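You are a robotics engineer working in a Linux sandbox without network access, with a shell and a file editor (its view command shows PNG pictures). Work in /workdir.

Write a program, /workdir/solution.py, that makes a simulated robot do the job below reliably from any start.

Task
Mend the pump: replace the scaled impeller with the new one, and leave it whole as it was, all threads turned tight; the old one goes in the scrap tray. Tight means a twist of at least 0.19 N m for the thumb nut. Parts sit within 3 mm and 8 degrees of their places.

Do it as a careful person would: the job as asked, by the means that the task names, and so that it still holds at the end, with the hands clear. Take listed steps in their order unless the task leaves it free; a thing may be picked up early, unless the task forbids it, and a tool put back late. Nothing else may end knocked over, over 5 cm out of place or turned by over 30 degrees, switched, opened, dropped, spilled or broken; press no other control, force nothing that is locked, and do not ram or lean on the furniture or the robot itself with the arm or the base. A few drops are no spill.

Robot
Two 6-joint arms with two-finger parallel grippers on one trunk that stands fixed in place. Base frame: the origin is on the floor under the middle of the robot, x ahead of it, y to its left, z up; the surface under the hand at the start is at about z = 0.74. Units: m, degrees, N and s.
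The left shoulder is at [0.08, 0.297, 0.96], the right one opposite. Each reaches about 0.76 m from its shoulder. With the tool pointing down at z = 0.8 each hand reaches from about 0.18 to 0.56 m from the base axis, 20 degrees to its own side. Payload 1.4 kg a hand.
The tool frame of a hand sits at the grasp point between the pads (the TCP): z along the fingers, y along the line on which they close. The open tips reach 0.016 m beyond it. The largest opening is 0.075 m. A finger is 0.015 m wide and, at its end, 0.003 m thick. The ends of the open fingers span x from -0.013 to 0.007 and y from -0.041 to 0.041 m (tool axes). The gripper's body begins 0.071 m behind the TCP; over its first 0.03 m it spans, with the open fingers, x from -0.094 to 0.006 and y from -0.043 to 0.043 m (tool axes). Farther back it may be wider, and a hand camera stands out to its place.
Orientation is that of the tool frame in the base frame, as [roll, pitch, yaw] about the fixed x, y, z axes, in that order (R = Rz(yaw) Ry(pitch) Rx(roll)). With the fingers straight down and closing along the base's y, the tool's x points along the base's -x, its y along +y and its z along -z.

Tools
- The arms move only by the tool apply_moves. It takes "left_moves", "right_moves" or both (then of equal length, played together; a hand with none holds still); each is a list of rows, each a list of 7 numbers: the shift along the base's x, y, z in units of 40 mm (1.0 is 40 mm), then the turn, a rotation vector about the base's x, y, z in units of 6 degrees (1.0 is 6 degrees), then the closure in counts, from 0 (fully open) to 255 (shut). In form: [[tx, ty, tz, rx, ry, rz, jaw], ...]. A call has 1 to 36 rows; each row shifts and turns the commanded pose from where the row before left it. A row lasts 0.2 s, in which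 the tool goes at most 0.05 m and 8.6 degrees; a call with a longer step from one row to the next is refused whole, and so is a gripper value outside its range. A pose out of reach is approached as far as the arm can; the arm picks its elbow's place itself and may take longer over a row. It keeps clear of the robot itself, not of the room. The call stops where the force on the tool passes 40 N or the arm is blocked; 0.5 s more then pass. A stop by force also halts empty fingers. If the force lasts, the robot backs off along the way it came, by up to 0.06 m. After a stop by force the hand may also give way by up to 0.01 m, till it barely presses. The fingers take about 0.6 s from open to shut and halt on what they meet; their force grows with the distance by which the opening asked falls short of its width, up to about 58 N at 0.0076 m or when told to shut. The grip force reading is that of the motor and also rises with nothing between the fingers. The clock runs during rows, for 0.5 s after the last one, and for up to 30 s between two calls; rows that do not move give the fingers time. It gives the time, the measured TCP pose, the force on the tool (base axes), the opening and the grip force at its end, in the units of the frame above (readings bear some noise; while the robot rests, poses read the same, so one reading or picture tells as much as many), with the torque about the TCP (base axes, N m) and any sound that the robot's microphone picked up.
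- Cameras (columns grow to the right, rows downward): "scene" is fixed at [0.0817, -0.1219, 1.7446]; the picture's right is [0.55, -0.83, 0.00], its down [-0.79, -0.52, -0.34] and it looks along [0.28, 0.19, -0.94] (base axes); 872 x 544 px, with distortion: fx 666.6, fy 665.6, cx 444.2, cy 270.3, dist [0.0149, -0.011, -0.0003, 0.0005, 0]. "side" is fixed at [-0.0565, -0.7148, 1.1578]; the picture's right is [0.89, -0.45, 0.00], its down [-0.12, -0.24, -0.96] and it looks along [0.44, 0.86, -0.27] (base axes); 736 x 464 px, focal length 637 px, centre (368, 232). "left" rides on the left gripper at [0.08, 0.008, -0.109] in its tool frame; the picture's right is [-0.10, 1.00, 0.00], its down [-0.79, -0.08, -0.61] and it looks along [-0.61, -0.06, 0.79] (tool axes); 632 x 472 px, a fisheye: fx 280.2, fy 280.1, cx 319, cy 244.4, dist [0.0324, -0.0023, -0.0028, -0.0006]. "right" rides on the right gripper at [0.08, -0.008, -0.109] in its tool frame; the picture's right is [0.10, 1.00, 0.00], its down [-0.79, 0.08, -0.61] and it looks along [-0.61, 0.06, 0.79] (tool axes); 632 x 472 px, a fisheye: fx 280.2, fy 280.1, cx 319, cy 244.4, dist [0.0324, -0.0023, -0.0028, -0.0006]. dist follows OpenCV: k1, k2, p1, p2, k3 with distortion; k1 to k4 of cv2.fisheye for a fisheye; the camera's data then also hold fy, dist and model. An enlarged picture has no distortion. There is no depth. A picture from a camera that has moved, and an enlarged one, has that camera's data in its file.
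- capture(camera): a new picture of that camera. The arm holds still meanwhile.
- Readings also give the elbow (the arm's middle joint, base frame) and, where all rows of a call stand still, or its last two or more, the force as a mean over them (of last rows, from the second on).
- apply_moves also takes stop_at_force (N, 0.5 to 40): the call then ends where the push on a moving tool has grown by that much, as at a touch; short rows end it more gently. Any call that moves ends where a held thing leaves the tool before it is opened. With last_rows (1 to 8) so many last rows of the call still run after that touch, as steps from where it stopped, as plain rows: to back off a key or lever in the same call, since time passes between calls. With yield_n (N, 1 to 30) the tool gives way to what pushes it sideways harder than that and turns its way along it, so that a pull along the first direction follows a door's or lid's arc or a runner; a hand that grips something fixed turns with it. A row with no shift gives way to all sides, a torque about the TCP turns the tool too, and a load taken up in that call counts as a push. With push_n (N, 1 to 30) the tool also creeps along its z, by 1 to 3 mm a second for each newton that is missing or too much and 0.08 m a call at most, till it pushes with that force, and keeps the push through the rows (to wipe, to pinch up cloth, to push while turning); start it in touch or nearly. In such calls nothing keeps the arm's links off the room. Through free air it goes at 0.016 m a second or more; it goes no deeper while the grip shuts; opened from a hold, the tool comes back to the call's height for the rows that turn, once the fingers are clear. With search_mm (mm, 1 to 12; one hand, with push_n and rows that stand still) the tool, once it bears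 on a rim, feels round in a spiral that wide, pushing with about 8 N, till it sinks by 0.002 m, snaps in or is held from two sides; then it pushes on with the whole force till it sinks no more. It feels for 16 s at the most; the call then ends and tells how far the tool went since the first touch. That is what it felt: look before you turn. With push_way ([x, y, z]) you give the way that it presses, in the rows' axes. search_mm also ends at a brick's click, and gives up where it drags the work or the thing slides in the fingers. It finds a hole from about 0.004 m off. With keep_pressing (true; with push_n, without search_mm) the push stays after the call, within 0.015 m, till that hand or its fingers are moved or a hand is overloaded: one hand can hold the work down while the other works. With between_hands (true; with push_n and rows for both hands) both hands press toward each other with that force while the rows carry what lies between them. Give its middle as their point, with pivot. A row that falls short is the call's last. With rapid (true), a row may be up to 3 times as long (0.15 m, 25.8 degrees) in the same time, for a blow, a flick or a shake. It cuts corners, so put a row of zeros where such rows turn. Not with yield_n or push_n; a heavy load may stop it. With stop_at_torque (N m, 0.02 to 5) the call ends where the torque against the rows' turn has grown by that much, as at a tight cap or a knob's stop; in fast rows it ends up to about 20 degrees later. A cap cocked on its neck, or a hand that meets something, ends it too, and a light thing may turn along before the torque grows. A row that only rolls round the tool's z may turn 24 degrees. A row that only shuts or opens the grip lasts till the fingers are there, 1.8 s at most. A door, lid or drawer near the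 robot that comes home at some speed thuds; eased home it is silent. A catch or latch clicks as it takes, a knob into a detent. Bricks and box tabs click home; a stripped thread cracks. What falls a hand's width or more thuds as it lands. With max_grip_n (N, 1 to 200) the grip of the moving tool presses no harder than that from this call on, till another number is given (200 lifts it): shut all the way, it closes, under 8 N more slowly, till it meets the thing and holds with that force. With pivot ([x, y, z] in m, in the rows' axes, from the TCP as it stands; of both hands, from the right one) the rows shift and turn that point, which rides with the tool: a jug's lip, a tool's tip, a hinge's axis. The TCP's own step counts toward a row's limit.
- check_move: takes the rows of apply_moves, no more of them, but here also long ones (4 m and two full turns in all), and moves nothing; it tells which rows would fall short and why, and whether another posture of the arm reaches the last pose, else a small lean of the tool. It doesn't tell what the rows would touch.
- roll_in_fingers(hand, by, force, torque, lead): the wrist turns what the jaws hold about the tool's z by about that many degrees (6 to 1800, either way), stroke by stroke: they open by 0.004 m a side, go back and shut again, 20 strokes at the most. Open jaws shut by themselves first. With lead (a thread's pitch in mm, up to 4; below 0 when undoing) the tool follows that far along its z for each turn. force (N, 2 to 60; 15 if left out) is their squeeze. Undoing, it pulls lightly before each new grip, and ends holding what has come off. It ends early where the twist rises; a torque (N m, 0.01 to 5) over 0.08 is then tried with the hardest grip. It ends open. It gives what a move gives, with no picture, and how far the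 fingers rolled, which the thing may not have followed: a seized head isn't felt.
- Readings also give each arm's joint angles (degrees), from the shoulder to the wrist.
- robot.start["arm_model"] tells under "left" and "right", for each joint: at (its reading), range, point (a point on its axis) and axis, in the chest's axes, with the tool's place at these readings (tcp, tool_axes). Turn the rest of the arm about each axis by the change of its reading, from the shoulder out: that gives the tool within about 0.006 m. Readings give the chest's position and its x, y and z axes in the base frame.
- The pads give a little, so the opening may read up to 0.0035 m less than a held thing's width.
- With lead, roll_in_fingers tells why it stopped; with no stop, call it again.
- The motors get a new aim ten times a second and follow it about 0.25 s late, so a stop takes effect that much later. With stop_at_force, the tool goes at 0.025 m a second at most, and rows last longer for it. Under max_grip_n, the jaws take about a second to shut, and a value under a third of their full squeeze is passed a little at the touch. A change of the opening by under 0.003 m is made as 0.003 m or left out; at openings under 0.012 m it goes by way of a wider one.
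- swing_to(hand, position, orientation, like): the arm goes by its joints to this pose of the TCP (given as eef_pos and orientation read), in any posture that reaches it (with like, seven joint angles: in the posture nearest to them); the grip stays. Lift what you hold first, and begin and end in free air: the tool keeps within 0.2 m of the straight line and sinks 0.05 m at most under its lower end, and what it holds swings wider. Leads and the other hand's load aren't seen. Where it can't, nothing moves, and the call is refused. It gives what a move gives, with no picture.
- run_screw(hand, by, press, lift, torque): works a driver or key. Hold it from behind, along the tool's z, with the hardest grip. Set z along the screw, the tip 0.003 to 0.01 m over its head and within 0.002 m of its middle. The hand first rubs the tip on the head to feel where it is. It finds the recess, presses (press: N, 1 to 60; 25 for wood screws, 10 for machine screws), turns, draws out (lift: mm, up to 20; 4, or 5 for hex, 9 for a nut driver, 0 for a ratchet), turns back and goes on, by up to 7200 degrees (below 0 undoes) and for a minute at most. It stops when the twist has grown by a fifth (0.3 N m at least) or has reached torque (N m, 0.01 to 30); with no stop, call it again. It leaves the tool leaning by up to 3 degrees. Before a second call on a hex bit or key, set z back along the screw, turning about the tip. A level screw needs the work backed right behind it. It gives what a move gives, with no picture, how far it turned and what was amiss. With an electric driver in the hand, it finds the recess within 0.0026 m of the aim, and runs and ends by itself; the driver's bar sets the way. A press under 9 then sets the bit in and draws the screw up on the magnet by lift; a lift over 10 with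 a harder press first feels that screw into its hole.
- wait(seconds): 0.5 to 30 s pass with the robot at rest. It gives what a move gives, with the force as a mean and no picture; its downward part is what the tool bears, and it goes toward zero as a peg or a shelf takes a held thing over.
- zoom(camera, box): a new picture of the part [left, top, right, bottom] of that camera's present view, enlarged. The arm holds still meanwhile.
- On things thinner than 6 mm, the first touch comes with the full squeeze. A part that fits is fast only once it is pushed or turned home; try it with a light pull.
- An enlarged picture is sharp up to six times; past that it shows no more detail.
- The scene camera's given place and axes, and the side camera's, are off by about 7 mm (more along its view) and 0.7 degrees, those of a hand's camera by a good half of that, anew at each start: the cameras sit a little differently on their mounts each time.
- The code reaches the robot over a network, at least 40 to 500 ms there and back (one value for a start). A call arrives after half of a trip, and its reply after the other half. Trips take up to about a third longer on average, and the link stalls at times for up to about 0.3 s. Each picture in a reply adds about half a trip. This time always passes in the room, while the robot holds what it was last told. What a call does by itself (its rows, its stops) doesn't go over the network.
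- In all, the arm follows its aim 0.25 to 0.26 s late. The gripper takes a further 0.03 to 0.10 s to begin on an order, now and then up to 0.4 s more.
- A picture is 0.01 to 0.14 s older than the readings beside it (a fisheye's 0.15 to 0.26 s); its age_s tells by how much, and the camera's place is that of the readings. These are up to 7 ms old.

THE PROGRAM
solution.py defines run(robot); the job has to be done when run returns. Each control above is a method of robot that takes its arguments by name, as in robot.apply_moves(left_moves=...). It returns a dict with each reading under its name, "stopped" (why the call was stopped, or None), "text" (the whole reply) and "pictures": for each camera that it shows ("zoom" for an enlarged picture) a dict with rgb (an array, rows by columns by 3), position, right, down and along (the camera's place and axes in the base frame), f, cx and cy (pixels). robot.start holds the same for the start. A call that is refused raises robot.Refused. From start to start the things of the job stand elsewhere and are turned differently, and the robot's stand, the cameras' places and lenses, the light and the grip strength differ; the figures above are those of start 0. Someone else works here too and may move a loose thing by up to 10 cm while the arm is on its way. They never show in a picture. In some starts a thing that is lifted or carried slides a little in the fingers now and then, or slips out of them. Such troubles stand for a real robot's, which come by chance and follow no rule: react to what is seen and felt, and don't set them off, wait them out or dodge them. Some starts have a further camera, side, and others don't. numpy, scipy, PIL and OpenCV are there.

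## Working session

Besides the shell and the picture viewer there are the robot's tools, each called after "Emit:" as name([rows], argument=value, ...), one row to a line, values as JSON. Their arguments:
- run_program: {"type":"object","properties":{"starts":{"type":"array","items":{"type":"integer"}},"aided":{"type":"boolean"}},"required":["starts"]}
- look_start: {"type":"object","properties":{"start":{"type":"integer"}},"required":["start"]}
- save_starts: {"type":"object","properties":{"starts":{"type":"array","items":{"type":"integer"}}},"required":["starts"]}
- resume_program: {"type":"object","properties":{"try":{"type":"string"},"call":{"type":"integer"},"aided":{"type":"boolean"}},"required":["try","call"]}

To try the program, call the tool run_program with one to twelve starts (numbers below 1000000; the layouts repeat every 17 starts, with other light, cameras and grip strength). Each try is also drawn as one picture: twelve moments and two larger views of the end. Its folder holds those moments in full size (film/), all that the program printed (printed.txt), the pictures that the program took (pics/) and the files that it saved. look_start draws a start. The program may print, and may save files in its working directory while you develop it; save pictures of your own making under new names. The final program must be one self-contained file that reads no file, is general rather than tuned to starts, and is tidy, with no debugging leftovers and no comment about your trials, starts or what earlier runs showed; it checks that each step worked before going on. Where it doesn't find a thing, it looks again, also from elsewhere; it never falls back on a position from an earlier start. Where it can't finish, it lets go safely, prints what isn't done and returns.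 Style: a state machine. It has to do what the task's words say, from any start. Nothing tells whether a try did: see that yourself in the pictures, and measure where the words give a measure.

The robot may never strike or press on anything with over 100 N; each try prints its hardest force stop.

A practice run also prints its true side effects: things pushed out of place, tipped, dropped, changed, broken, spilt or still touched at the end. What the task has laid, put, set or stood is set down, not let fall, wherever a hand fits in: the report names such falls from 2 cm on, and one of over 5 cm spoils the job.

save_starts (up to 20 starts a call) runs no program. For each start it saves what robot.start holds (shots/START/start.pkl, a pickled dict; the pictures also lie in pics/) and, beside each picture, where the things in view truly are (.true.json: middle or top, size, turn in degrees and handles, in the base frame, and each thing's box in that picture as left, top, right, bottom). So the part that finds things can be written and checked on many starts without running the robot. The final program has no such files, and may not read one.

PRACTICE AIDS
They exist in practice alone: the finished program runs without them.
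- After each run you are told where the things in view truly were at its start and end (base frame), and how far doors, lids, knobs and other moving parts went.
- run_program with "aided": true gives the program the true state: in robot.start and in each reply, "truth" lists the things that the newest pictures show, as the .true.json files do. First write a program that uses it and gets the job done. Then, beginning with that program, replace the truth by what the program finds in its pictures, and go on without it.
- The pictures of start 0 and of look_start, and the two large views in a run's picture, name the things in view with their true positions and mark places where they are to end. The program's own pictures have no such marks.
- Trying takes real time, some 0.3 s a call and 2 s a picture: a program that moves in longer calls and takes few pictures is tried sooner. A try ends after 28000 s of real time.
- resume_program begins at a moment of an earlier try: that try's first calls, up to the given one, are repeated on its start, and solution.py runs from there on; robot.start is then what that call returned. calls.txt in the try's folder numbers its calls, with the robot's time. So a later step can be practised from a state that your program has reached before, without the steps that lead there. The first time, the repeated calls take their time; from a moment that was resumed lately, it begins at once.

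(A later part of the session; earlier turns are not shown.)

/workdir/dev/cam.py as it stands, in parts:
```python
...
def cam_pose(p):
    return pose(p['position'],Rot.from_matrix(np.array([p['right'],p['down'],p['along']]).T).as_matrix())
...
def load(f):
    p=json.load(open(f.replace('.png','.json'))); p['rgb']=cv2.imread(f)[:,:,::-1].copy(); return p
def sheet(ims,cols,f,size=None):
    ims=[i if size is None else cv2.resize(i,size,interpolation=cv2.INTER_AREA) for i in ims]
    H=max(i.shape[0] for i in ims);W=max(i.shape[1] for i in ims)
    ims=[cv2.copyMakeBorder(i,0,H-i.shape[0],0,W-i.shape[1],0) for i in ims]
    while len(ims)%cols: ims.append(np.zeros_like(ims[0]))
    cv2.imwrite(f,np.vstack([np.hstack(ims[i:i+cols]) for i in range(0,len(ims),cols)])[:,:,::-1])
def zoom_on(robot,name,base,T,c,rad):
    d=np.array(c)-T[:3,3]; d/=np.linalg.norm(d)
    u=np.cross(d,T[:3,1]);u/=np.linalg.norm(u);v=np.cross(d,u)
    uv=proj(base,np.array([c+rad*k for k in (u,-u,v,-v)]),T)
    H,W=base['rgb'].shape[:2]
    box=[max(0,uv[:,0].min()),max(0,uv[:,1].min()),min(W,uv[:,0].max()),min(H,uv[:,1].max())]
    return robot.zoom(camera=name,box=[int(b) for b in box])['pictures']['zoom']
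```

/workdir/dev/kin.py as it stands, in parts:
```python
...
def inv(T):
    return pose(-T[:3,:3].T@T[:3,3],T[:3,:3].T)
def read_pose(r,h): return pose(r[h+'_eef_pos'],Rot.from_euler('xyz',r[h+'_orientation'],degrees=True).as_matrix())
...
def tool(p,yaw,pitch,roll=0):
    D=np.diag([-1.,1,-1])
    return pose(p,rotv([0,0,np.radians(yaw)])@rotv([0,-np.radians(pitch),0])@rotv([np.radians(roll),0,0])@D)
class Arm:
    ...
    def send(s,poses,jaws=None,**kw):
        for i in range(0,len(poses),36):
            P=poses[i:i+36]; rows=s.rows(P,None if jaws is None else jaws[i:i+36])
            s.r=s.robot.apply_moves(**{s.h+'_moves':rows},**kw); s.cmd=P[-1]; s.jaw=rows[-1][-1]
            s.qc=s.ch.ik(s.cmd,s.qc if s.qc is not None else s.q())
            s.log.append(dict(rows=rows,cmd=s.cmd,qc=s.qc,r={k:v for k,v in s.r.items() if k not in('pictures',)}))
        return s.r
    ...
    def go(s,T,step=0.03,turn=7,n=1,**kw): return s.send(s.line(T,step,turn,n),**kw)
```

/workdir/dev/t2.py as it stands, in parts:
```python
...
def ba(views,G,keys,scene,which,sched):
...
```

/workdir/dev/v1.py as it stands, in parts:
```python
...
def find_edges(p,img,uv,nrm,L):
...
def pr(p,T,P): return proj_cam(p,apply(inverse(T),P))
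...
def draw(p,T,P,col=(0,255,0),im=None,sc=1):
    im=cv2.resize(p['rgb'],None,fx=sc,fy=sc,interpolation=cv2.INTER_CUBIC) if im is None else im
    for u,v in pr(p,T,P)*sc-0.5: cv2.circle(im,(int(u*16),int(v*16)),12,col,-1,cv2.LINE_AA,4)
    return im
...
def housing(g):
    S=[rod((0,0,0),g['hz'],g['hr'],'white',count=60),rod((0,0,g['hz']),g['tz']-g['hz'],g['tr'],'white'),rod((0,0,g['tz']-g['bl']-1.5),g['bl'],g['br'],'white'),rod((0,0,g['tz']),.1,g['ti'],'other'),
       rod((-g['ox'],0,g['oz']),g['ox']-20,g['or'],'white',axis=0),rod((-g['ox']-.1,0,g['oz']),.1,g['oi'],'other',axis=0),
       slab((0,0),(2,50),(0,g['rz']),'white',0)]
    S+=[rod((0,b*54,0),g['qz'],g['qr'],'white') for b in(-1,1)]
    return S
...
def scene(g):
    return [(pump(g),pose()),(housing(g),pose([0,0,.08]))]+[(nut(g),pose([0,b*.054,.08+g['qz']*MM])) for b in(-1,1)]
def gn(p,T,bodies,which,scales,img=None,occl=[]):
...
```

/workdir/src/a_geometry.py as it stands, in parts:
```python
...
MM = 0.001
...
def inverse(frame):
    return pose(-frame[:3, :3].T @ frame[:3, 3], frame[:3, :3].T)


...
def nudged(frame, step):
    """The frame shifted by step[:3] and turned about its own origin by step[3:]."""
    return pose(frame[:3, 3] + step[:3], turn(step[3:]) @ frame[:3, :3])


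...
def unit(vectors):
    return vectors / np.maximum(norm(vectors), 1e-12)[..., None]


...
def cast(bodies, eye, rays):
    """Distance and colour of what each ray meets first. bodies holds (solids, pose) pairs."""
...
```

```bash
cd /workdir
cat > solution.py <<'EOF'
import sys; sys.path.insert(0,'/workdir/dev')
from kin import *
from cam import *
import pickle
def run(robot):
    S=robot.start['pictures']; A={h:Arm(robot,h) for h in('left','right')}
    E={h:inv(read_pose(robot.start,h))@cam_pose(S[h]) for h in A}
    out=[]
    for h,sg in(('left',1),('right',-1)):
        A[h].go(tool([0.3,sg*0.25,1.0],0,0))
    for h,sg in(('left',1),('right',-1)):
        a=A[h]
        a.go(tool([0.3,sg*0.12,0.92],-sg*70,0))
        for jaw in (0,60,120,180,255):
            a.jaw=jaw; a.send([a.cmd]*5)
            out.append(dict(h=h,tag='finger',w=a.r[h+'_width'],r=a.r,pic=robot.zoom(camera=h,box=[225,170,415,360])['pictures']['zoom']))
        a.go(tool([0.3,sg*0.25,1.0],0,0))
    a,b=A['left'],A['right']
    a.jaw=160;b.jaw=0
    a.go(tool([0.36,0.12,0.95],0,0))
    b.go(tool([0.30,-0.06,0.99],60,25))
    for yaw in (-30,-5,20,60):
        a.go(tool([0.36,0.12,0.95],yaw,0))
        out.append(dict(h='right',tag='other',r=a.r,pic=zoom_on(robot,'right',S['right'],read_pose(a.r,'right')@E['right'],a.cmd[:3,3]+[0,0,.025],0.06)))
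    pickle.dump(dict(out=out,start=robot.start),open('log.pkl','wb'))
EOF
```

```text
(no output)
```

Emit:
run_program(starts=[2,3,5,9])

```text
start 2: the program ran to its end; ended at 48 s after 36 calls; force stops 0; side effects: none; picture: runs/006_start2/film.png
truly, at the start (base frame, m): new impeller middle [0.325, -0.17, 0.752], turned 114.0 degrees; pump housing middle [0.446, -0.005, 0.851], turned -90.0 degrees; thumb nut middle [0.46, 0.049, 0.864], turned -90.0 degrees; thumb nut middle [0.46, -0.059, 0.864], turned -90.0 degrees; scaled impeller middle [0.46, -0.005, 0.839], turned -90.0 degrees; pump scrap top [0.46, 0.163, 0.744], turned -92.0 degrees; scrap tray middle [0.46, 0.163, 0.752], turned -92.0 degrees; red plug middle [0.239, -0.324, 0.748], turned 0.0 degrees; blue plug middle [0.327, -0.334, 0.748], turned 0.0 degrees; green plug middle [0.371, -0.349, 0.748], turned 0.0 degrees; white plug middle [0.283, -0.369, 0.748], turned 0.0 degrees; yellow plug middle [0.195, -0.354, 0.748], turned 0.0 degrees; bearing ring middle [0.495, 0.3, 0.746], turned 90.0 degrees; strainer basket middle [0.575, 0.292, 0.767], turned -65.0 degrees; short spray arm middle [0.56, 0.377, 0.753], turned -1.0 degrees
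truly, at the end (base frame, m): new impeller middle [0.325, -0.17, 0.752], turned 114.0 degrees; pump housing middle [0.446, -0.005, 0.851], turned -90.0 degrees; thumb nut middle [0.46, 0.049, 0.864], turned -90.0 degrees; thumb nut middle [0.46, -0.059, 0.864], turned -90.0 degrees; scaled impeller middle [0.46, -0.005, 0.839], turned -90.0 degrees; pump scrap top [0.46, 0.163, 0.744], turned -92.0 degrees; scrap tray middle [0.46, 0.163, 0.752], turned -92.0 degrees; bearing ring middle [0.495, 0.3, 0.746], turned 90.0 degrees; strainer basket middle [0.575, 0.292, 0.767], turned -65.0 degrees; red plug middle [0.239, -0.324, 0.748], turned 0.0 degrees; blue plug middle [0.327, -0.334, 0.748], turned 0.0 degrees; short spray arm middle [0.56, 0.377, 0.753], turned -1.0 degrees; filter cylinder middle [0.665, 0.295, 0.774], turned -90.0 degrees; green plug middle [0.371, -0.349, 0.748], turned 0.0 degrees; white plug middle [0.283, -0.369, 0.748], turned 0.0 degrees; yellow plug middle [0.195, -0.354, 0.748], turned 0.0 degrees

start 3: the program ran to its end; ended at 55 s after 36 calls; force stops 0; side effects: none; picture: runs/006_start3/film.png
truly, at the start (base frame, m): new impeller middle [0.36, -0.129, 0.752], turned -86.0 degrees; pump housing middle [0.446, -0.055, 0.851], turned -90.0 degrees; thumb nut middle [0.46, -0.001, 0.864], turned -90.0 degrees; thumb nut middle [0.46, -0.109, 0.864], turned -90.0 degrees; scaled impeller middle [0.46, -0.055, 0.839], turned -90.0 degrees; pump scrap top [0.46, 0.113, 0.744], turned -92.0 degrees; scrap tray middle [0.46, 0.113, 0.752], turned -92.0 degrees; red plug middle [0.239, -0.374, 0.748], turned 0.0 degrees; blue plug middle [0.327, -0.384, 0.748], turned 0.0 degrees; green plug middle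 [0.371, -0.399, 0.748], turned 0.0 degrees; white plug middle [0.283, -0.419, 0.748], turned 0.0 degrees; yellow plug middle [0.195, -0.404, 0.748], turned 0.0 degrees; bearing ring middle [0.495, 0.25, 0.746], turned 90.0 degrees; strainer basket middle [0.575, 0.242, 0.767], turned -65.0 degrees
truly, at the end (base frame, m): new impeller middle [0.36, -0.129, 0.752], turned -86.0 degrees; pump housing middle [0.446, -0.055, 0.851], turned -90.0 degrees; thumb nut middle [0.46, -0.001, 0.864], turned -90.0 degrees; thumb nut middle [0.46, -0.109, 0.864], turned -90.0 degrees; scaled impeller middle [0.46, -0.055, 0.839], turned -90.0 degrees; pump scrap top [0.46, 0.113, 0.744], turned -92.0 degrees; scrap tray middle [0.46, 0.113, 0.752], turned -92.0 degrees; bearing ring middle [0.495, 0.25, 0.746], turned 90.0 degrees; strainer basket middle [0.575, 0.242, 0.767], turned -65.0 degrees; short spray arm middle [0.56, 0.327, 0.753], turned -1.0 degrees; filter cylinder middle [0.665, 0.245, 0.774], turned -90.0 degrees; red plug middle [0.239, -0.374, 0.748], turned 0.0 degrees; blue plug middle [0.327, -0.384, 0.748], turned 0.0 degrees; green plug middle [0.371, -0.399, 0.748], turned 0.0 degrees; white plug middle [0.283, -0.419, 0.748], turned 0.0 degrees; yellow plug middle [0.195, -0.404, 0.748], turned 0.0 degrees

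start 5: the program ran to its end; ended at 43 s after 36 calls; force stops 0; side effects: none; picture: runs/006_start5/film.png
truly, at the start (base frame, m): new impeller middle [0.525, -0.189, 0.752], turned 132.0 degrees; pump housing middle [0.446, -0.005, 0.851], turned -90.0 degrees; thumb nut middle [0.46, 0.049, 0.864], turned -90.0 degrees; thumb nut middle [0.46, -0.059, 0.864], turned -90.0 degrees; scaled impeller middle [0.46, -0.005, 0.839], turned -90.0 degrees; pump scrap top [0.46, 0.163, 0.744], turned -92.0 degrees; scrap tray middle [0.46, 0.163, 0.752], turned -92.0 degrees; red plug middle [0.239, -0.324, 0.748], turned 0.0 degrees; blue plug middle [0.327, -0.334, 0.748], turned 0.0 degrees; green plug middle [0.371, -0.349, 0.748], turned 0.0 degrees; white plug middle [0.283, -0.369, 0.748], turned 0.0 degrees; yellow plug middle [0.195, -0.354, 0.748], turned 0.0 degrees; bearing ring middle [0.495, 0.3, 0.746], turned 90.0 degrees; strainer basket middle [0.575, 0.292, 0.767], turned -65.0 degrees; short spray arm middle [0.56, 0.377, 0.753], turned -1.0 degrees
truly, at the end (base frame, m): new impeller middle [0.525, -0.189, 0.752], turned 132.0 degrees; pump housing middle [0.446, -0.005, 0.851], turned -90.0 degrees; thumb nut middle [0.46, 0.049, 0.864], turned -90.0 degrees; thumb nut middle [0.46, -0.059, 0.864], turned -90.0 degrees; scaled impeller middle [0.46, -0.005, 0.839], turned -90.0 degrees; pump scrap top [0.46, 0.163, 0.744], turned -92.0 degrees; scrap tray middle [0.46, 0.163, 0.752], turned -92.0 degrees; bearing ring middle [0.495, 0.3, 0.746], turned 90.0 degrees; strainer basket middle [0.575, 0.292, 0.767], turned -65.0 degrees; red plug middle [0.239, -0.324, 0.748], turned 0.0 degrees; blue plug middle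 [0.327, -0.334, 0.748], turned 0.0 degrees; short spray arm middle [0.56, 0.377, 0.753], turned -1.0 degrees; green plug middle [0.371, -0.349, 0.748], turned 0.0 degrees; filter cylinder middle [0.665, 0.295, 0.774], turned -90.0 degrees; white plug middle [0.283, -0.369, 0.748], turned 0.0 degrees; yellow plug middle [0.195, -0.354, 0.748], turned 0.0 degrees

start 9: the program ran to its end; ended at 51 s after 36 calls; force stops 0; side effects: none; picture: runs/006_start9/film.png
truly, at the start (base frame, m): new impeller middle [0.357, -0.19, 0.752], turned 68.0 degrees; pump housing middle [0.446, -0.005, 0.851], turned -90.0 degrees; thumb nut middle [0.46, 0.049, 0.864], turned -90.0 degrees; thumb nut middle [0.46, -0.059, 0.864], turned -90.0 degrees; scaled impeller middle [0.46, -0.005, 0.839], turned -90.0 degrees; pump scrap top [0.46, 0.163, 0.744], turned -92.0 degrees; red plug middle [0.239, -0.324, 0.748], turned 0.0 degrees; blue plug middle [0.327, -0.334, 0.748], turned 0.0 degrees; green plug middle [0.371, -0.349, 0.748], turned 0.0 degrees; white plug middle [0.283, -0.369, 0.748], turned 0.0 degrees; yellow plug middle [0.195, -0.354, 0.748], turned 0.0 degrees; scrap tray middle [0.46, 0.163, 0.752], turned -92.0 degrees; bearing ring middle [0.495, 0.3, 0.746], turned 90.0 degrees
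truly, at the end (base frame, m): new impeller middle [0.357, -0.19, 0.752], turned 68.0 degrees; pump housing middle [0.446, -0.005, 0.851], turned -90.0 degrees; thumb nut middle [0.46, 0.049, 0.864], turned -90.0 degrees; thumb nut middle [0.46, -0.059, 0.864], turned -90.0 degrees; scaled impeller middle [0.46, -0.005, 0.839], turned -90.0 degrees; pump scrap top [0.46, 0.163, 0.744], turned -92.0 degrees; scrap tray middle [0.46, 0.163, 0.752], turned -92.0 degrees; bearing ring middle [0.495, 0.3, 0.746], turned 90.0 degrees; strainer basket middle [0.575, 0.292, 0.767], turned -65.0 degrees; red plug middle [0.239, -0.324, 0.748], turned 0.0 degrees; blue plug middle [0.327, -0.334, 0.748], turned 0.0 degrees; short spray arm middle [0.56, 0.377, 0.753], turned -1.0 degrees; filter cylinder middle [0.665, 0.295, 0.774], turned -90.0 degrees; green plug middle [0.371, -0.349, 0.748], turned 0.0 degrees; white plug middle [0.283, -0.369, 0.748], turned 0.0 degrees; leaflet middle [0.733, -0.002, 0.873], turned -88.0 degrees
```

```bash
cd /workdir; python3 -c "
import sys; sys.path.insert(0,'dev')
from cam import *
import pickle,glob
d=pickle.load(open('runs/006_start2/log.pkl','rb'))
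o=d['out']
g=lambda i:(255*(i/255.)**.6).astype(np.uint8)
print([x.get('w') for x in o])
sheet([g(o[i]['pic']['rgb']) for i in (0,3,4,10,11,13)],3,'pics/a.png')
"
```

```text
[0.0751, 0.0571, 0.0401, 0.0221, 0.0, 0.0751, 0.0571, 0.0401, 0.0221, 0.0, None, None, None, None]
```

View /workdir/pics/a.png

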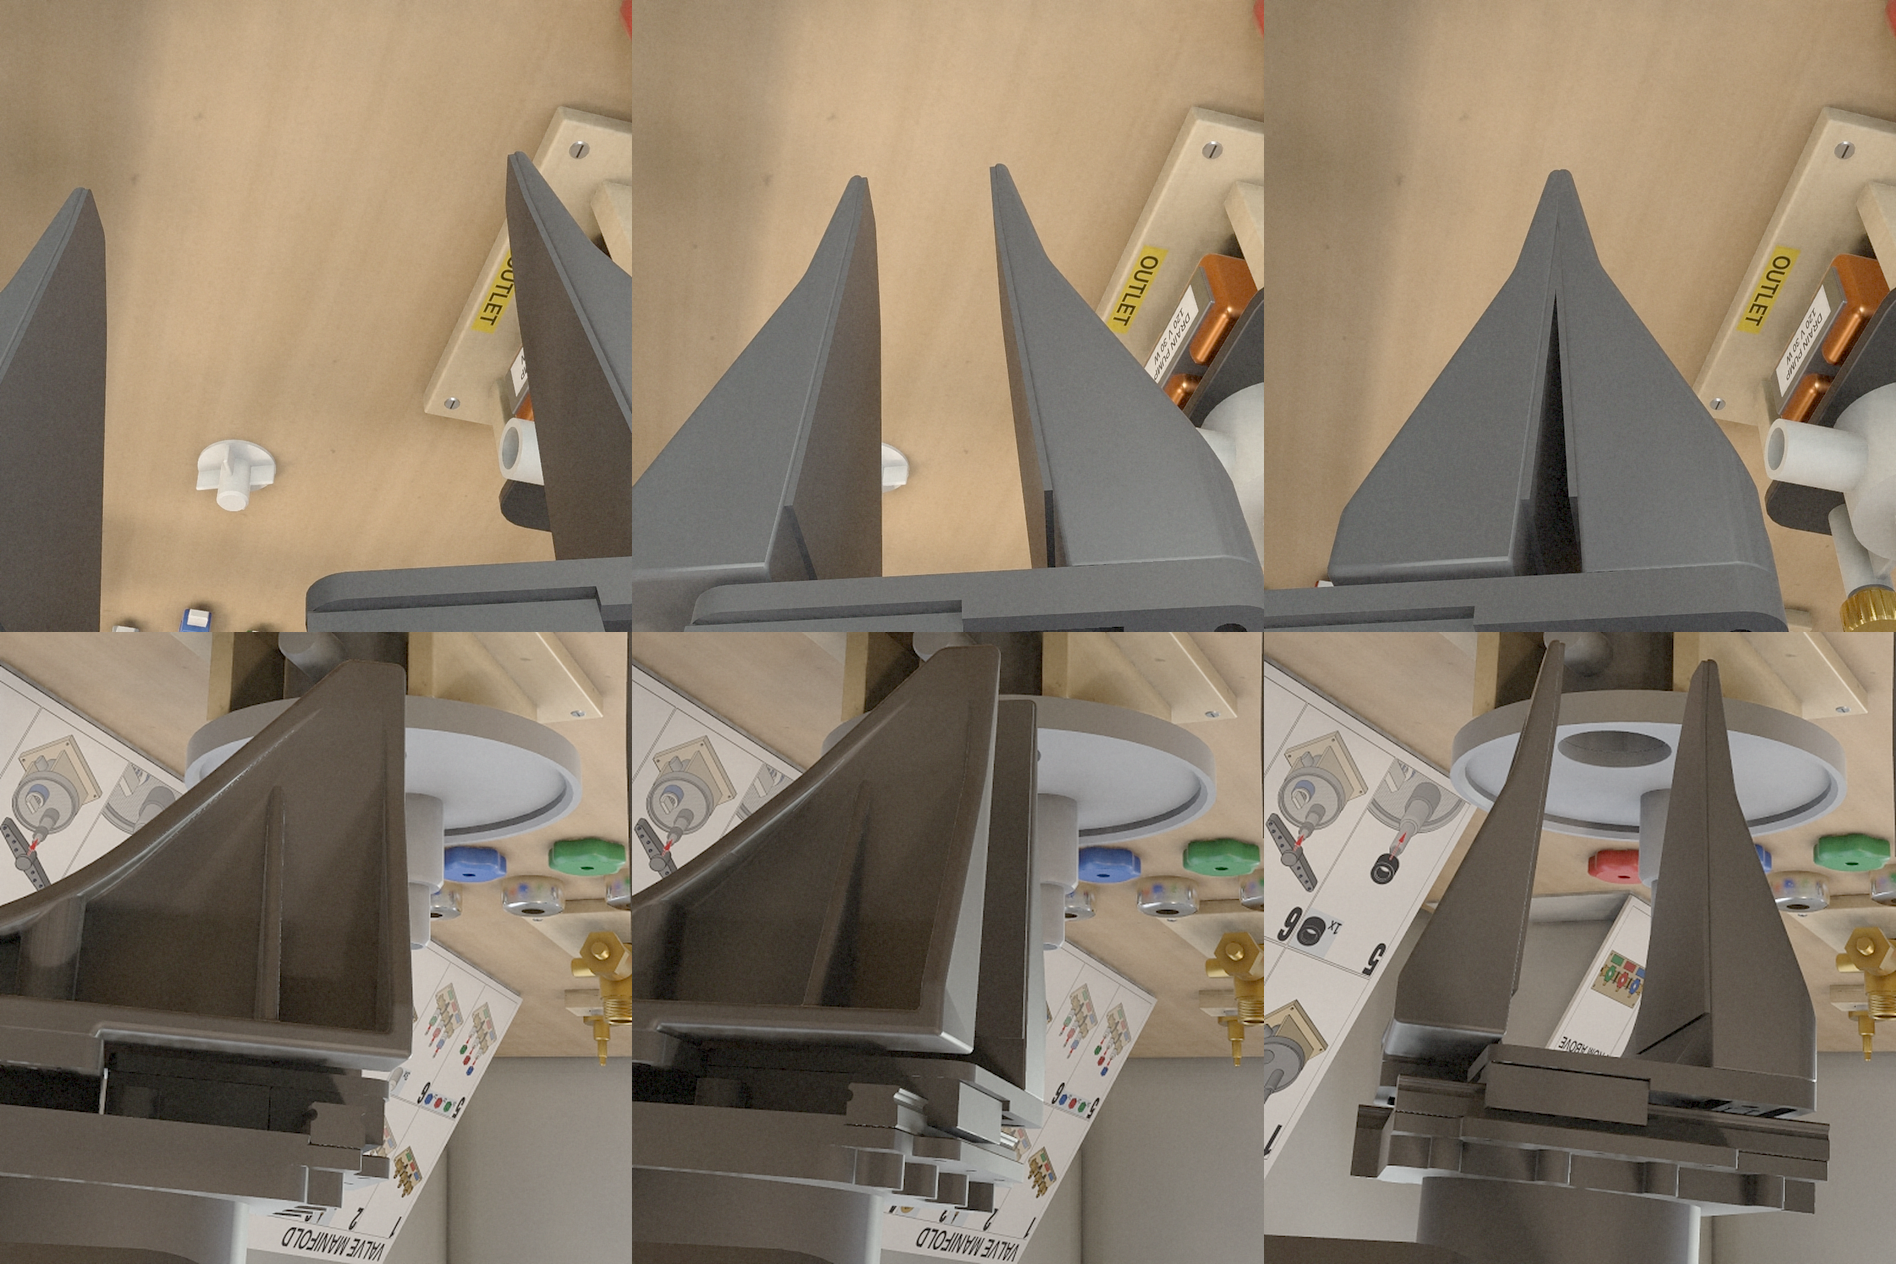

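```bash
cd /workdir/dev; cat > t6.py <<'EOF'
from v1 import *
import kin
np.set_printoptions(precision=2,suppress=True,linewidth=200)
U=np.array([1e3]*3+[57.3]*3)
def curves(g):
    return [[(g['xf0'],0,16),(g['xf1'],g['k1'],-5)],[(g['xf1'],g['k1'],-5),(g['xf2'],g['k2'],-22)],
            [(g['xf0']+1.5,0,16),(4.5,0,16)],
            [(6.3,g['t0'],13),(6.3,g['t1'],-8)],[(6.3,g['t2'],-20),(6.3,g['t3'],-42)],[(6.3,.2,g['zt']),(6.3,1.2,g['zt'])]]
def pts(g,w,eye):
    P=[];D=[]
    for sg in(1,-1):
        for k,(a,b) in enumerate(curves(g)):
            a=np.array(a,float);b=np.array(b,float);n=[14,10,6,16,14,5][k]
            if k<3 and (w/2-sg*eye[1]<.008): continue
            if k>=3 and k<5 and (w/2-sg*eye[1]>.040): continue
            p=(a+np.outer((np.arange(n)+.5)/n,b-a)+[0,w/2/MM,0])*[1,sg,1]*MM; P.append(p);D.append(np.tile(unit((b-a)*[1,sg,1]),(n,1)))
    return np.vstack(P),np.vstack(D)
g=dict(xf0=-6,xf1=-22,xf2=-38,k1=.6,k2=1.1,t0=2.8,t1=6,t2=9,t3=17,zt=16); keys=list(g)
H=[]
for s in (2,3,5,9):
    d=pickle.load(open(f'/workdir/runs/006_start{s}/log.pkl','rb'))
    for h in('left','right'):
        E=inverse(kin.read_pose(d['start'],h))@cam_pose(d['start']['pictures'][h])
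        vs=[o for o in d['out'] if o['tag']=='finger' and o['h']==h][:4]
        for v in vs:
            v['img']=cv2.GaussianBlur(v['pic']['rgb'].astype(np.float32),(0,0),.8); gr=v['img'].mean(2); v['dark']=cv2.GaussianBlur((gr<.55*np.median(gr[:100])).astype(np.float32),(0,0),2)
        best=None
        def sc(x):
            t=0
            for v in vs:
                P,D=pts(g,v['w'],E[:3,3]);T=nudged(E,np.r_[x,0,0,0]);uv=pr(v['pic'],T,P);tt=unit(pr(v['pic'],T,P+D*1e-4)-uv);n=np.c_[-tt[:,1],tt[:,0]]
                a=np.clip(uv+4*n,0,631).astype(int);b=np.clip(uv-4*n,0,631).astype(int); t+=np.abs(v['dark'][a[:,1],a[:,0]]-v['dark'][b[:,1],b[:,0]]).sum()
            return t
        rng=np.random.default_rng(0);mu=np.zeros(3);C=np.eye(3)*.004**2
        for it in range(6):
            xs=rng.multivariate_normal(mu,C,150);e=xs[np.argsort([sc(x) for x in xs])[-12:]];C=.2*C+.8*(e-mu).T@(e-mu)/12;mu=e.mean(0)
        H.append(dict(s=s,h=h,E=E,vs=vs,x=np.r_[mu,0,0,0]))
for L,sg in [(14,7)]*4+[(8,4)]*4+[(5,2)]*4+[(4,1)]*3:
    n_=len(keys)+6*len(H);A=np.zeros((n_,n_));b=np.zeros(n_);A[:len(keys),:len(keys)]=np.eye(len(keys))*.2;rs=[]
    for k,h in enumerate(H):
        sl=slice(len(keys)+6*k,len(keys)+6*k+6);pw=1/np.array([.004]*3+[.005]*3)**2;A[sl,sl]+=np.diag(pw);b[sl]-=pw*h['x']
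        for v in h['vs']:
            p=v['pic'];T=nudged(h['E'],h['x']);P,D=pts(g,v['w'],h['E'][:3,3]);uv=pr(p,T,P);t=unit(pr(p,T,P+D*1e-4)-uv);n=np.c_[-t[:,1],t[:,0]]
            off,st=find_edges(p,v['img'],uv,n,L);kk=(st*np.exp(-.5*(off/sg)**2)).argmax(1);ar=np.arange(len(kk));res=off[ar,kk];w=(st[ar,kk]>8)/(1+(res/sg/.6)**2)**2*((uv>5)&(uv<627)).all(1)
            J=np.zeros((len(P),n_))
            for j,key in enumerate(keys): J[:,j]=((pr(p,T,pts({**g,key:g[key]+1e-3},v['w'],h['E'][:3,3])[0])-uv)*n).sum(1)/1e-3
            J[:,sl]=np.array([((pr(p,nudged(T,e*1e-5),P)-uv)*n).sum(1)/1e-5 for e in np.eye(6)]).T
            A+=(J.T*w)@J;b+=(J.T*w)@res;rs+=list(res[w>0])
    dx=np.linalg.solve(A,b);g={k:g[k]+x for k,x in zip(keys,dx)}
    for k,h in enumerate(H): h['x']=h['x']+dx[len(keys)+6*k:][:6]
print(np.median(np.abs(rs)),{k:round(float(x),2) for k,x in g.items()})
for h in H: print(h['s'],h['h'],h['x']*U)
print(np.mean([h['x']*U for h in H],0))
sheet([draw(v['pic'],nudged(h['E'],h['x']),pts(g,v['w'],h['E'][:3,3])[0])[:400] for h in H[2:4] for v in (h['vs'][0],h['vs'][2],h['vs'][3])],3,'/workdir/pics/a.png')
EOF
time python3 t6.py
```

```text
0.15231848508119583 {'xf0': -5.67, 'xf1': -23.11, 'xf2': -39.43, 'k1': 0.23, 'k2': 1.55, 't0': 3.27, 't1': 6.99, 't2': 11.19, 't3': 20.4, 'zt': 15.21}
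2 left [ 7.7   3.13 -3.35  0.11  0.22  0.04]
2 right [-3.44 -4.02  6.78  0.13 -0.28  0.34]
3 left [ 0.19 -1.61  0.02  0.07  0.03  0.37]
3 right [-8.76 -1.83  3.48 -0.01 -0.04 -0.03]
5 left [ 0.85  1.24 -3.13  0.05 -0.01 -0.1 ]
5 right [ 0.33 -0.6  -4.12 -0.06  0.04 -0.15]
9 left [-3.1   0.01  2.53  0.29  0.41 -0.34]
9 right [-0.02 -0.65 -5.31 -0.25  0.15 -0.28]
[-0.78 -0.54 -0.39  0.04  0.07 -0.02]
real	0m11.914s
user	0m11.895s
sys	0m0.196s
```

View /workdir/pics/a.png

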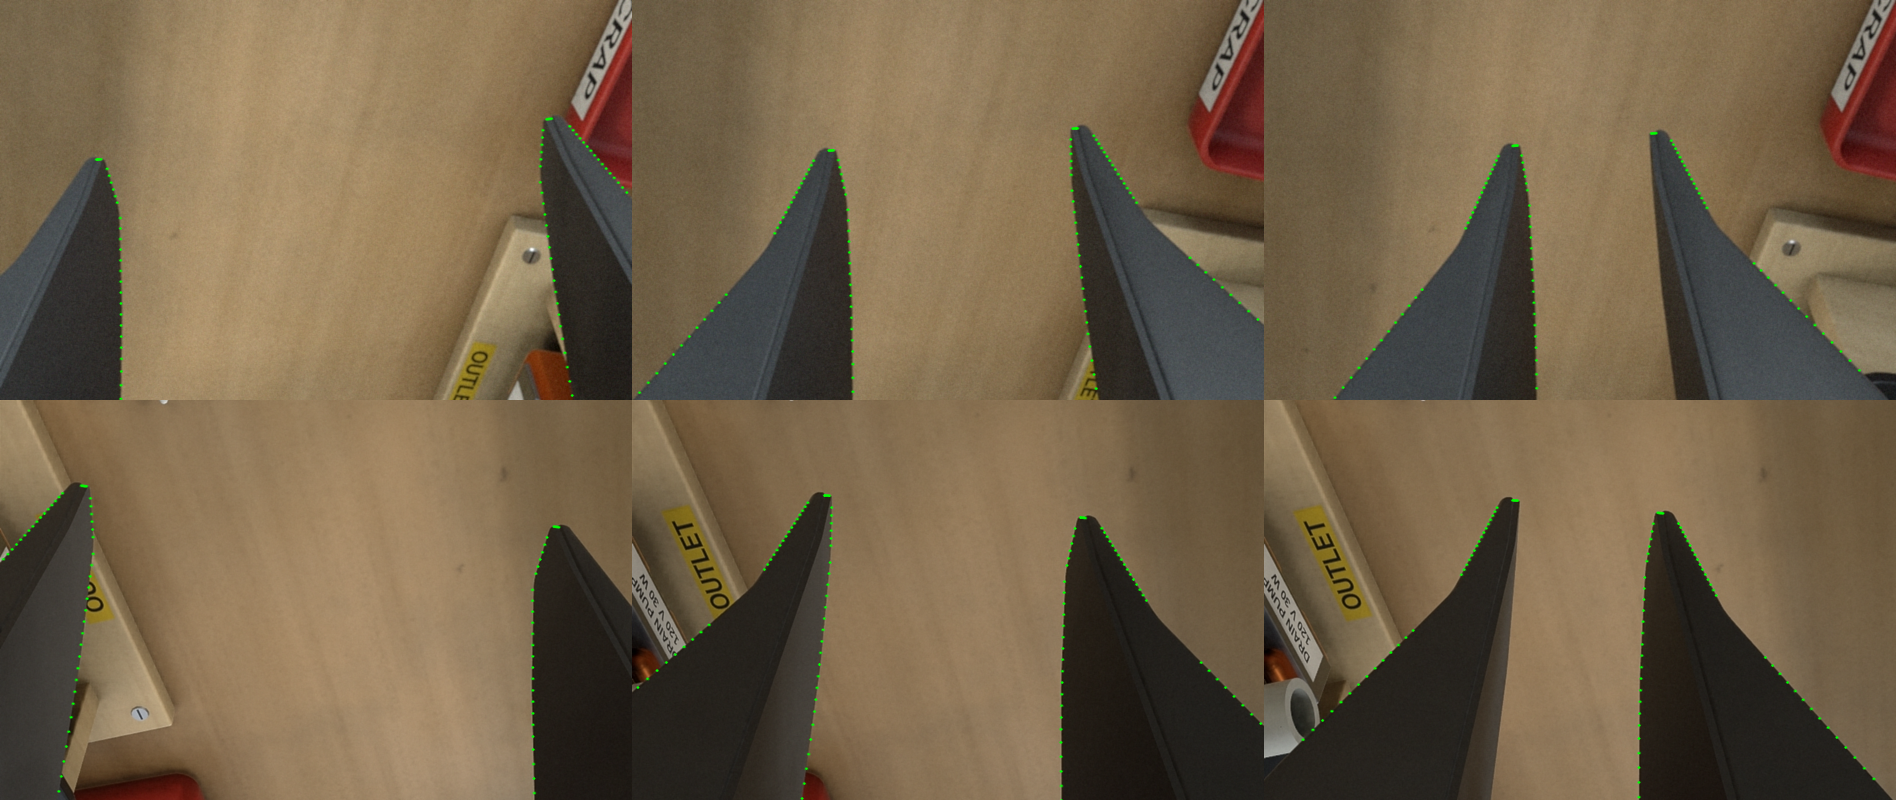

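```bash
cd /workdir
cd dev; cat > t7.py <<'EOF'
from v1 import *
np.set_printoptions(precision=2,suppress=True,linewidth=200)
def feats(rgb):
    l=np.log(rgb.astype(np.float32)+6); return np.stack([l.mean(-1),l[...,0]-l[...,1],l[...,1]-l[...,2]],-1)
def ref(p):
    gx,gy=np.meshgrid(np.linspace(.22,.56,40),np.linspace(-.4,.4,80)); P=np.c_[gx.ravel(),gy.ravel(),np.full(gx.size,.74)]
    uv=pr(p,cam_pose(p),P).astype(int);H,W=p['rgb'].shape[:2];ok=(uv>0).all(1)&(uv[:,0]<W)&(uv[:,1]<H)
    f=feats(cv2.GaussianBlur(p['rgb'],(0,0),1.5))[uv[ok,1],uv[ok,0]]; f=f[(f[:,1]+f[:,2]>.3)]
    return np.median(f,0)
for s in range(17):
    d=pickle.load(open(f'/workdir/shots/{s}/start.pkl','rb')); print(s,*[ref(d['pictures'][c]) for c in('scene','left','right')])
V,G=pickle.load(open('fit4.pkl','rb'));B=scene(G)
for s in (0,1,3,8):
    d=pickle.load(open(f'/workdir/runs/005_start{s}/log.pkl','rb')); r0=ref(d['start']['pictures'][d['h']]); S={}
    for v in V:
        if v['s']!=s or v['o']['tag']!='pump': continue
        p=v['o']['pic'];T=v['T'];u,w=np.meshgrid(np.arange(0,632,6),np.arange(0,520,6));u=u.ravel();w=w.ravel()
        r=unit(np.c_[(u-p['cx'])/p['f'],(w-p['cy'])/p['f'],np.ones(u.size)])@T[:3,:3].T;z,c=cast(B,T[:3,3],r);f=feats(cv2.GaussianBlur(p['rgb'],(0,0),1.5))[w,u]-r0
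        for k in set(c): S.setdefault(k,[]).append(f[c==k])
    print(s,r0)
    for k in('','wood','black','white','brass','yellow'):
        f=np.vstack(S[k]);print('  ',k.ljust(6),*np.percentile(f,[8,50,92],axis=0).T)
EOF
python3 t7.py
```

```text
0 [4.72 0.19 0.38] [4.49 0.19 0.37] [4.7  0.21 0.34]
1 [4.63 0.21 0.34] [4.56 0.18 0.34] [4.76 0.21 0.34]
2 [4.82 0.22 0.35] [4.79 0.23 0.34] [4.69 0.23 0.34]
3 [4.69 0.19 0.31] [4.66 0.17 0.31] [4.62 0.18 0.29]
4 [4.65 0.19 0.36] [4.62 0.19 0.33] [4.58 0.19 0.34]
5 [4.76 0.13 0.29] [4.51 0.16 0.33] [4.73 0.12 0.28]
6 [4.73 0.2  0.32] [4.75 0.18 0.32] [4.5  0.17 0.31]
7 [4.7  0.18 0.32] [4.39 0.21 0.38] [4.62 0.2  0.31]
8 [4.66 0.17 0.34] [4.63 0.21 0.36] [4.72 0.18 0.33]
9 [4.76 0.18 0.3 ] [4.72 0.18 0.3 ] [4.65 0.23 0.33]
10 [4.42 0.17 0.36] [4.63 0.14 0.3 ] [4.59 0.14 0.28]
11 [4.8  0.22 0.32] [4.78 0.23 0.33] [4.75 0.17 0.27]
12 [4.61 0.19 0.31] [4.75 0.23 0.35] [4.66 0.16 0.29]
13 [4.71 0.13 0.3 ] [4.62 0.2  0.36] [4.76 0.15 0.32]
14 [4.65 0.21 0.38] [4.63 0.2  0.38] [4.58 0.2  0.36]
15 [4.61 0.22 0.37] [4.54 0.22 0.37] [4.66 0.25 0.38]
16 [4.82 0.16 0.29] [4.58 0.19 0.32] [4.92 0.16 0.28]
0 [4.49 0.19 0.37]
          [-0.39  0.1   0.35] [-0.05 -0.    0.14] [-0.25 -0.02  0.06]
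   wood   [-0.08  0.19  0.34] [-0.08 -0.06 -0.03] [-0.09 -0.06  0.  ]
   black  [-1.39 -1.08 -0.63] [-0.23 -0.19 -0.11] [-0.34 -0.28 -0.18]
   white  [-0.11  0.31  0.5 ] [-0.21 -0.18 -0.14] [-0.29 -0.26 -0.19]
   brass  [-0.76 -0.51  0.02] [-0.01  0.09  0.24] [0.22 0.6  0.73]
   yellow [-0.53 -0.11  0.07] [-0.04 -0.02 -0.01] [0.37 0.67 0.85]
1 [4.76 0.21 0.34]
          [-0.56 -0.07  0.16] [-0.08  0.02  0.13] [-0.21  0.02  0.12]
   wood   [-0.4  -0.05  0.21] [-0.06 -0.03  0.01] [-0.05  0.    0.12]
   black  [-1.52 -1.27 -0.81] [-0.21 -0.16 -0.08] [-0.32 -0.24 -0.14]
   white  [-0.34  0.1   0.35] [-0.18 -0.16 -0.12] [-0.25 -0.21 -0.13]
   brass  [-0.9  -0.67 -0.13] [-0.    0.09  0.25] [0.26 0.62 0.78]
   yellow [-0.75 -0.25 -0.05] [-0.02 -0.    0.01] [0.43 0.7  0.89]
3 [4.62 0.18 0.29]
          [-0.38 -0.06  0.21] [-0.03  0.01  0.05] [-0.18  0.02  0.09]
   wood   [-0.2   0.06  0.28] [-0.06 -0.04 -0.01] [-0.05 -0.01  0.05]
   black  [-1.42 -1.17 -0.71] [-0.22 -0.18 -0.11] [-0.32 -0.26 -0.17]
   white  [-0.28  0.14  0.37] [-0.19 -0.16 -0.13] [-0.24 -0.21 -0.14]
   brass  [-0.82 -0.56  0.05] [0.01 0.08 0.22] [0.27 0.61 0.76]
   yellow [-0.78 -0.22 -0.04] [-0.04 -0.02 -0.01] [0.38 0.64 0.84]
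8 [4.63 0.21 0.36]
          [-0.44  0.04  0.39] [-0.17 -0.    0.07] [-0.26 -0.01  0.06]
   wood   [-0.16  0.16  0.35] [-0.08 -0.06 -0.02] [-0.08 -0.05  0.02]
   black  [-1.42 -1.1  -0.63] [-0.21 -0.18 -0.12] [-0.33 -0.28 -0.19]
   white  [-0.15  0.24  0.43] [-0.21 -0.18 -0.14] [-0.28 -0.25 -0.19]
   brass  [-0.75 -0.54  0.07] [-0.01  0.08  0.23] [0.22 0.58 0.74]
   yellow [-0.8  -0.19 -0.  ] [-0.04 -0.02 -0.01] [0.37 0.65 0.87]
```

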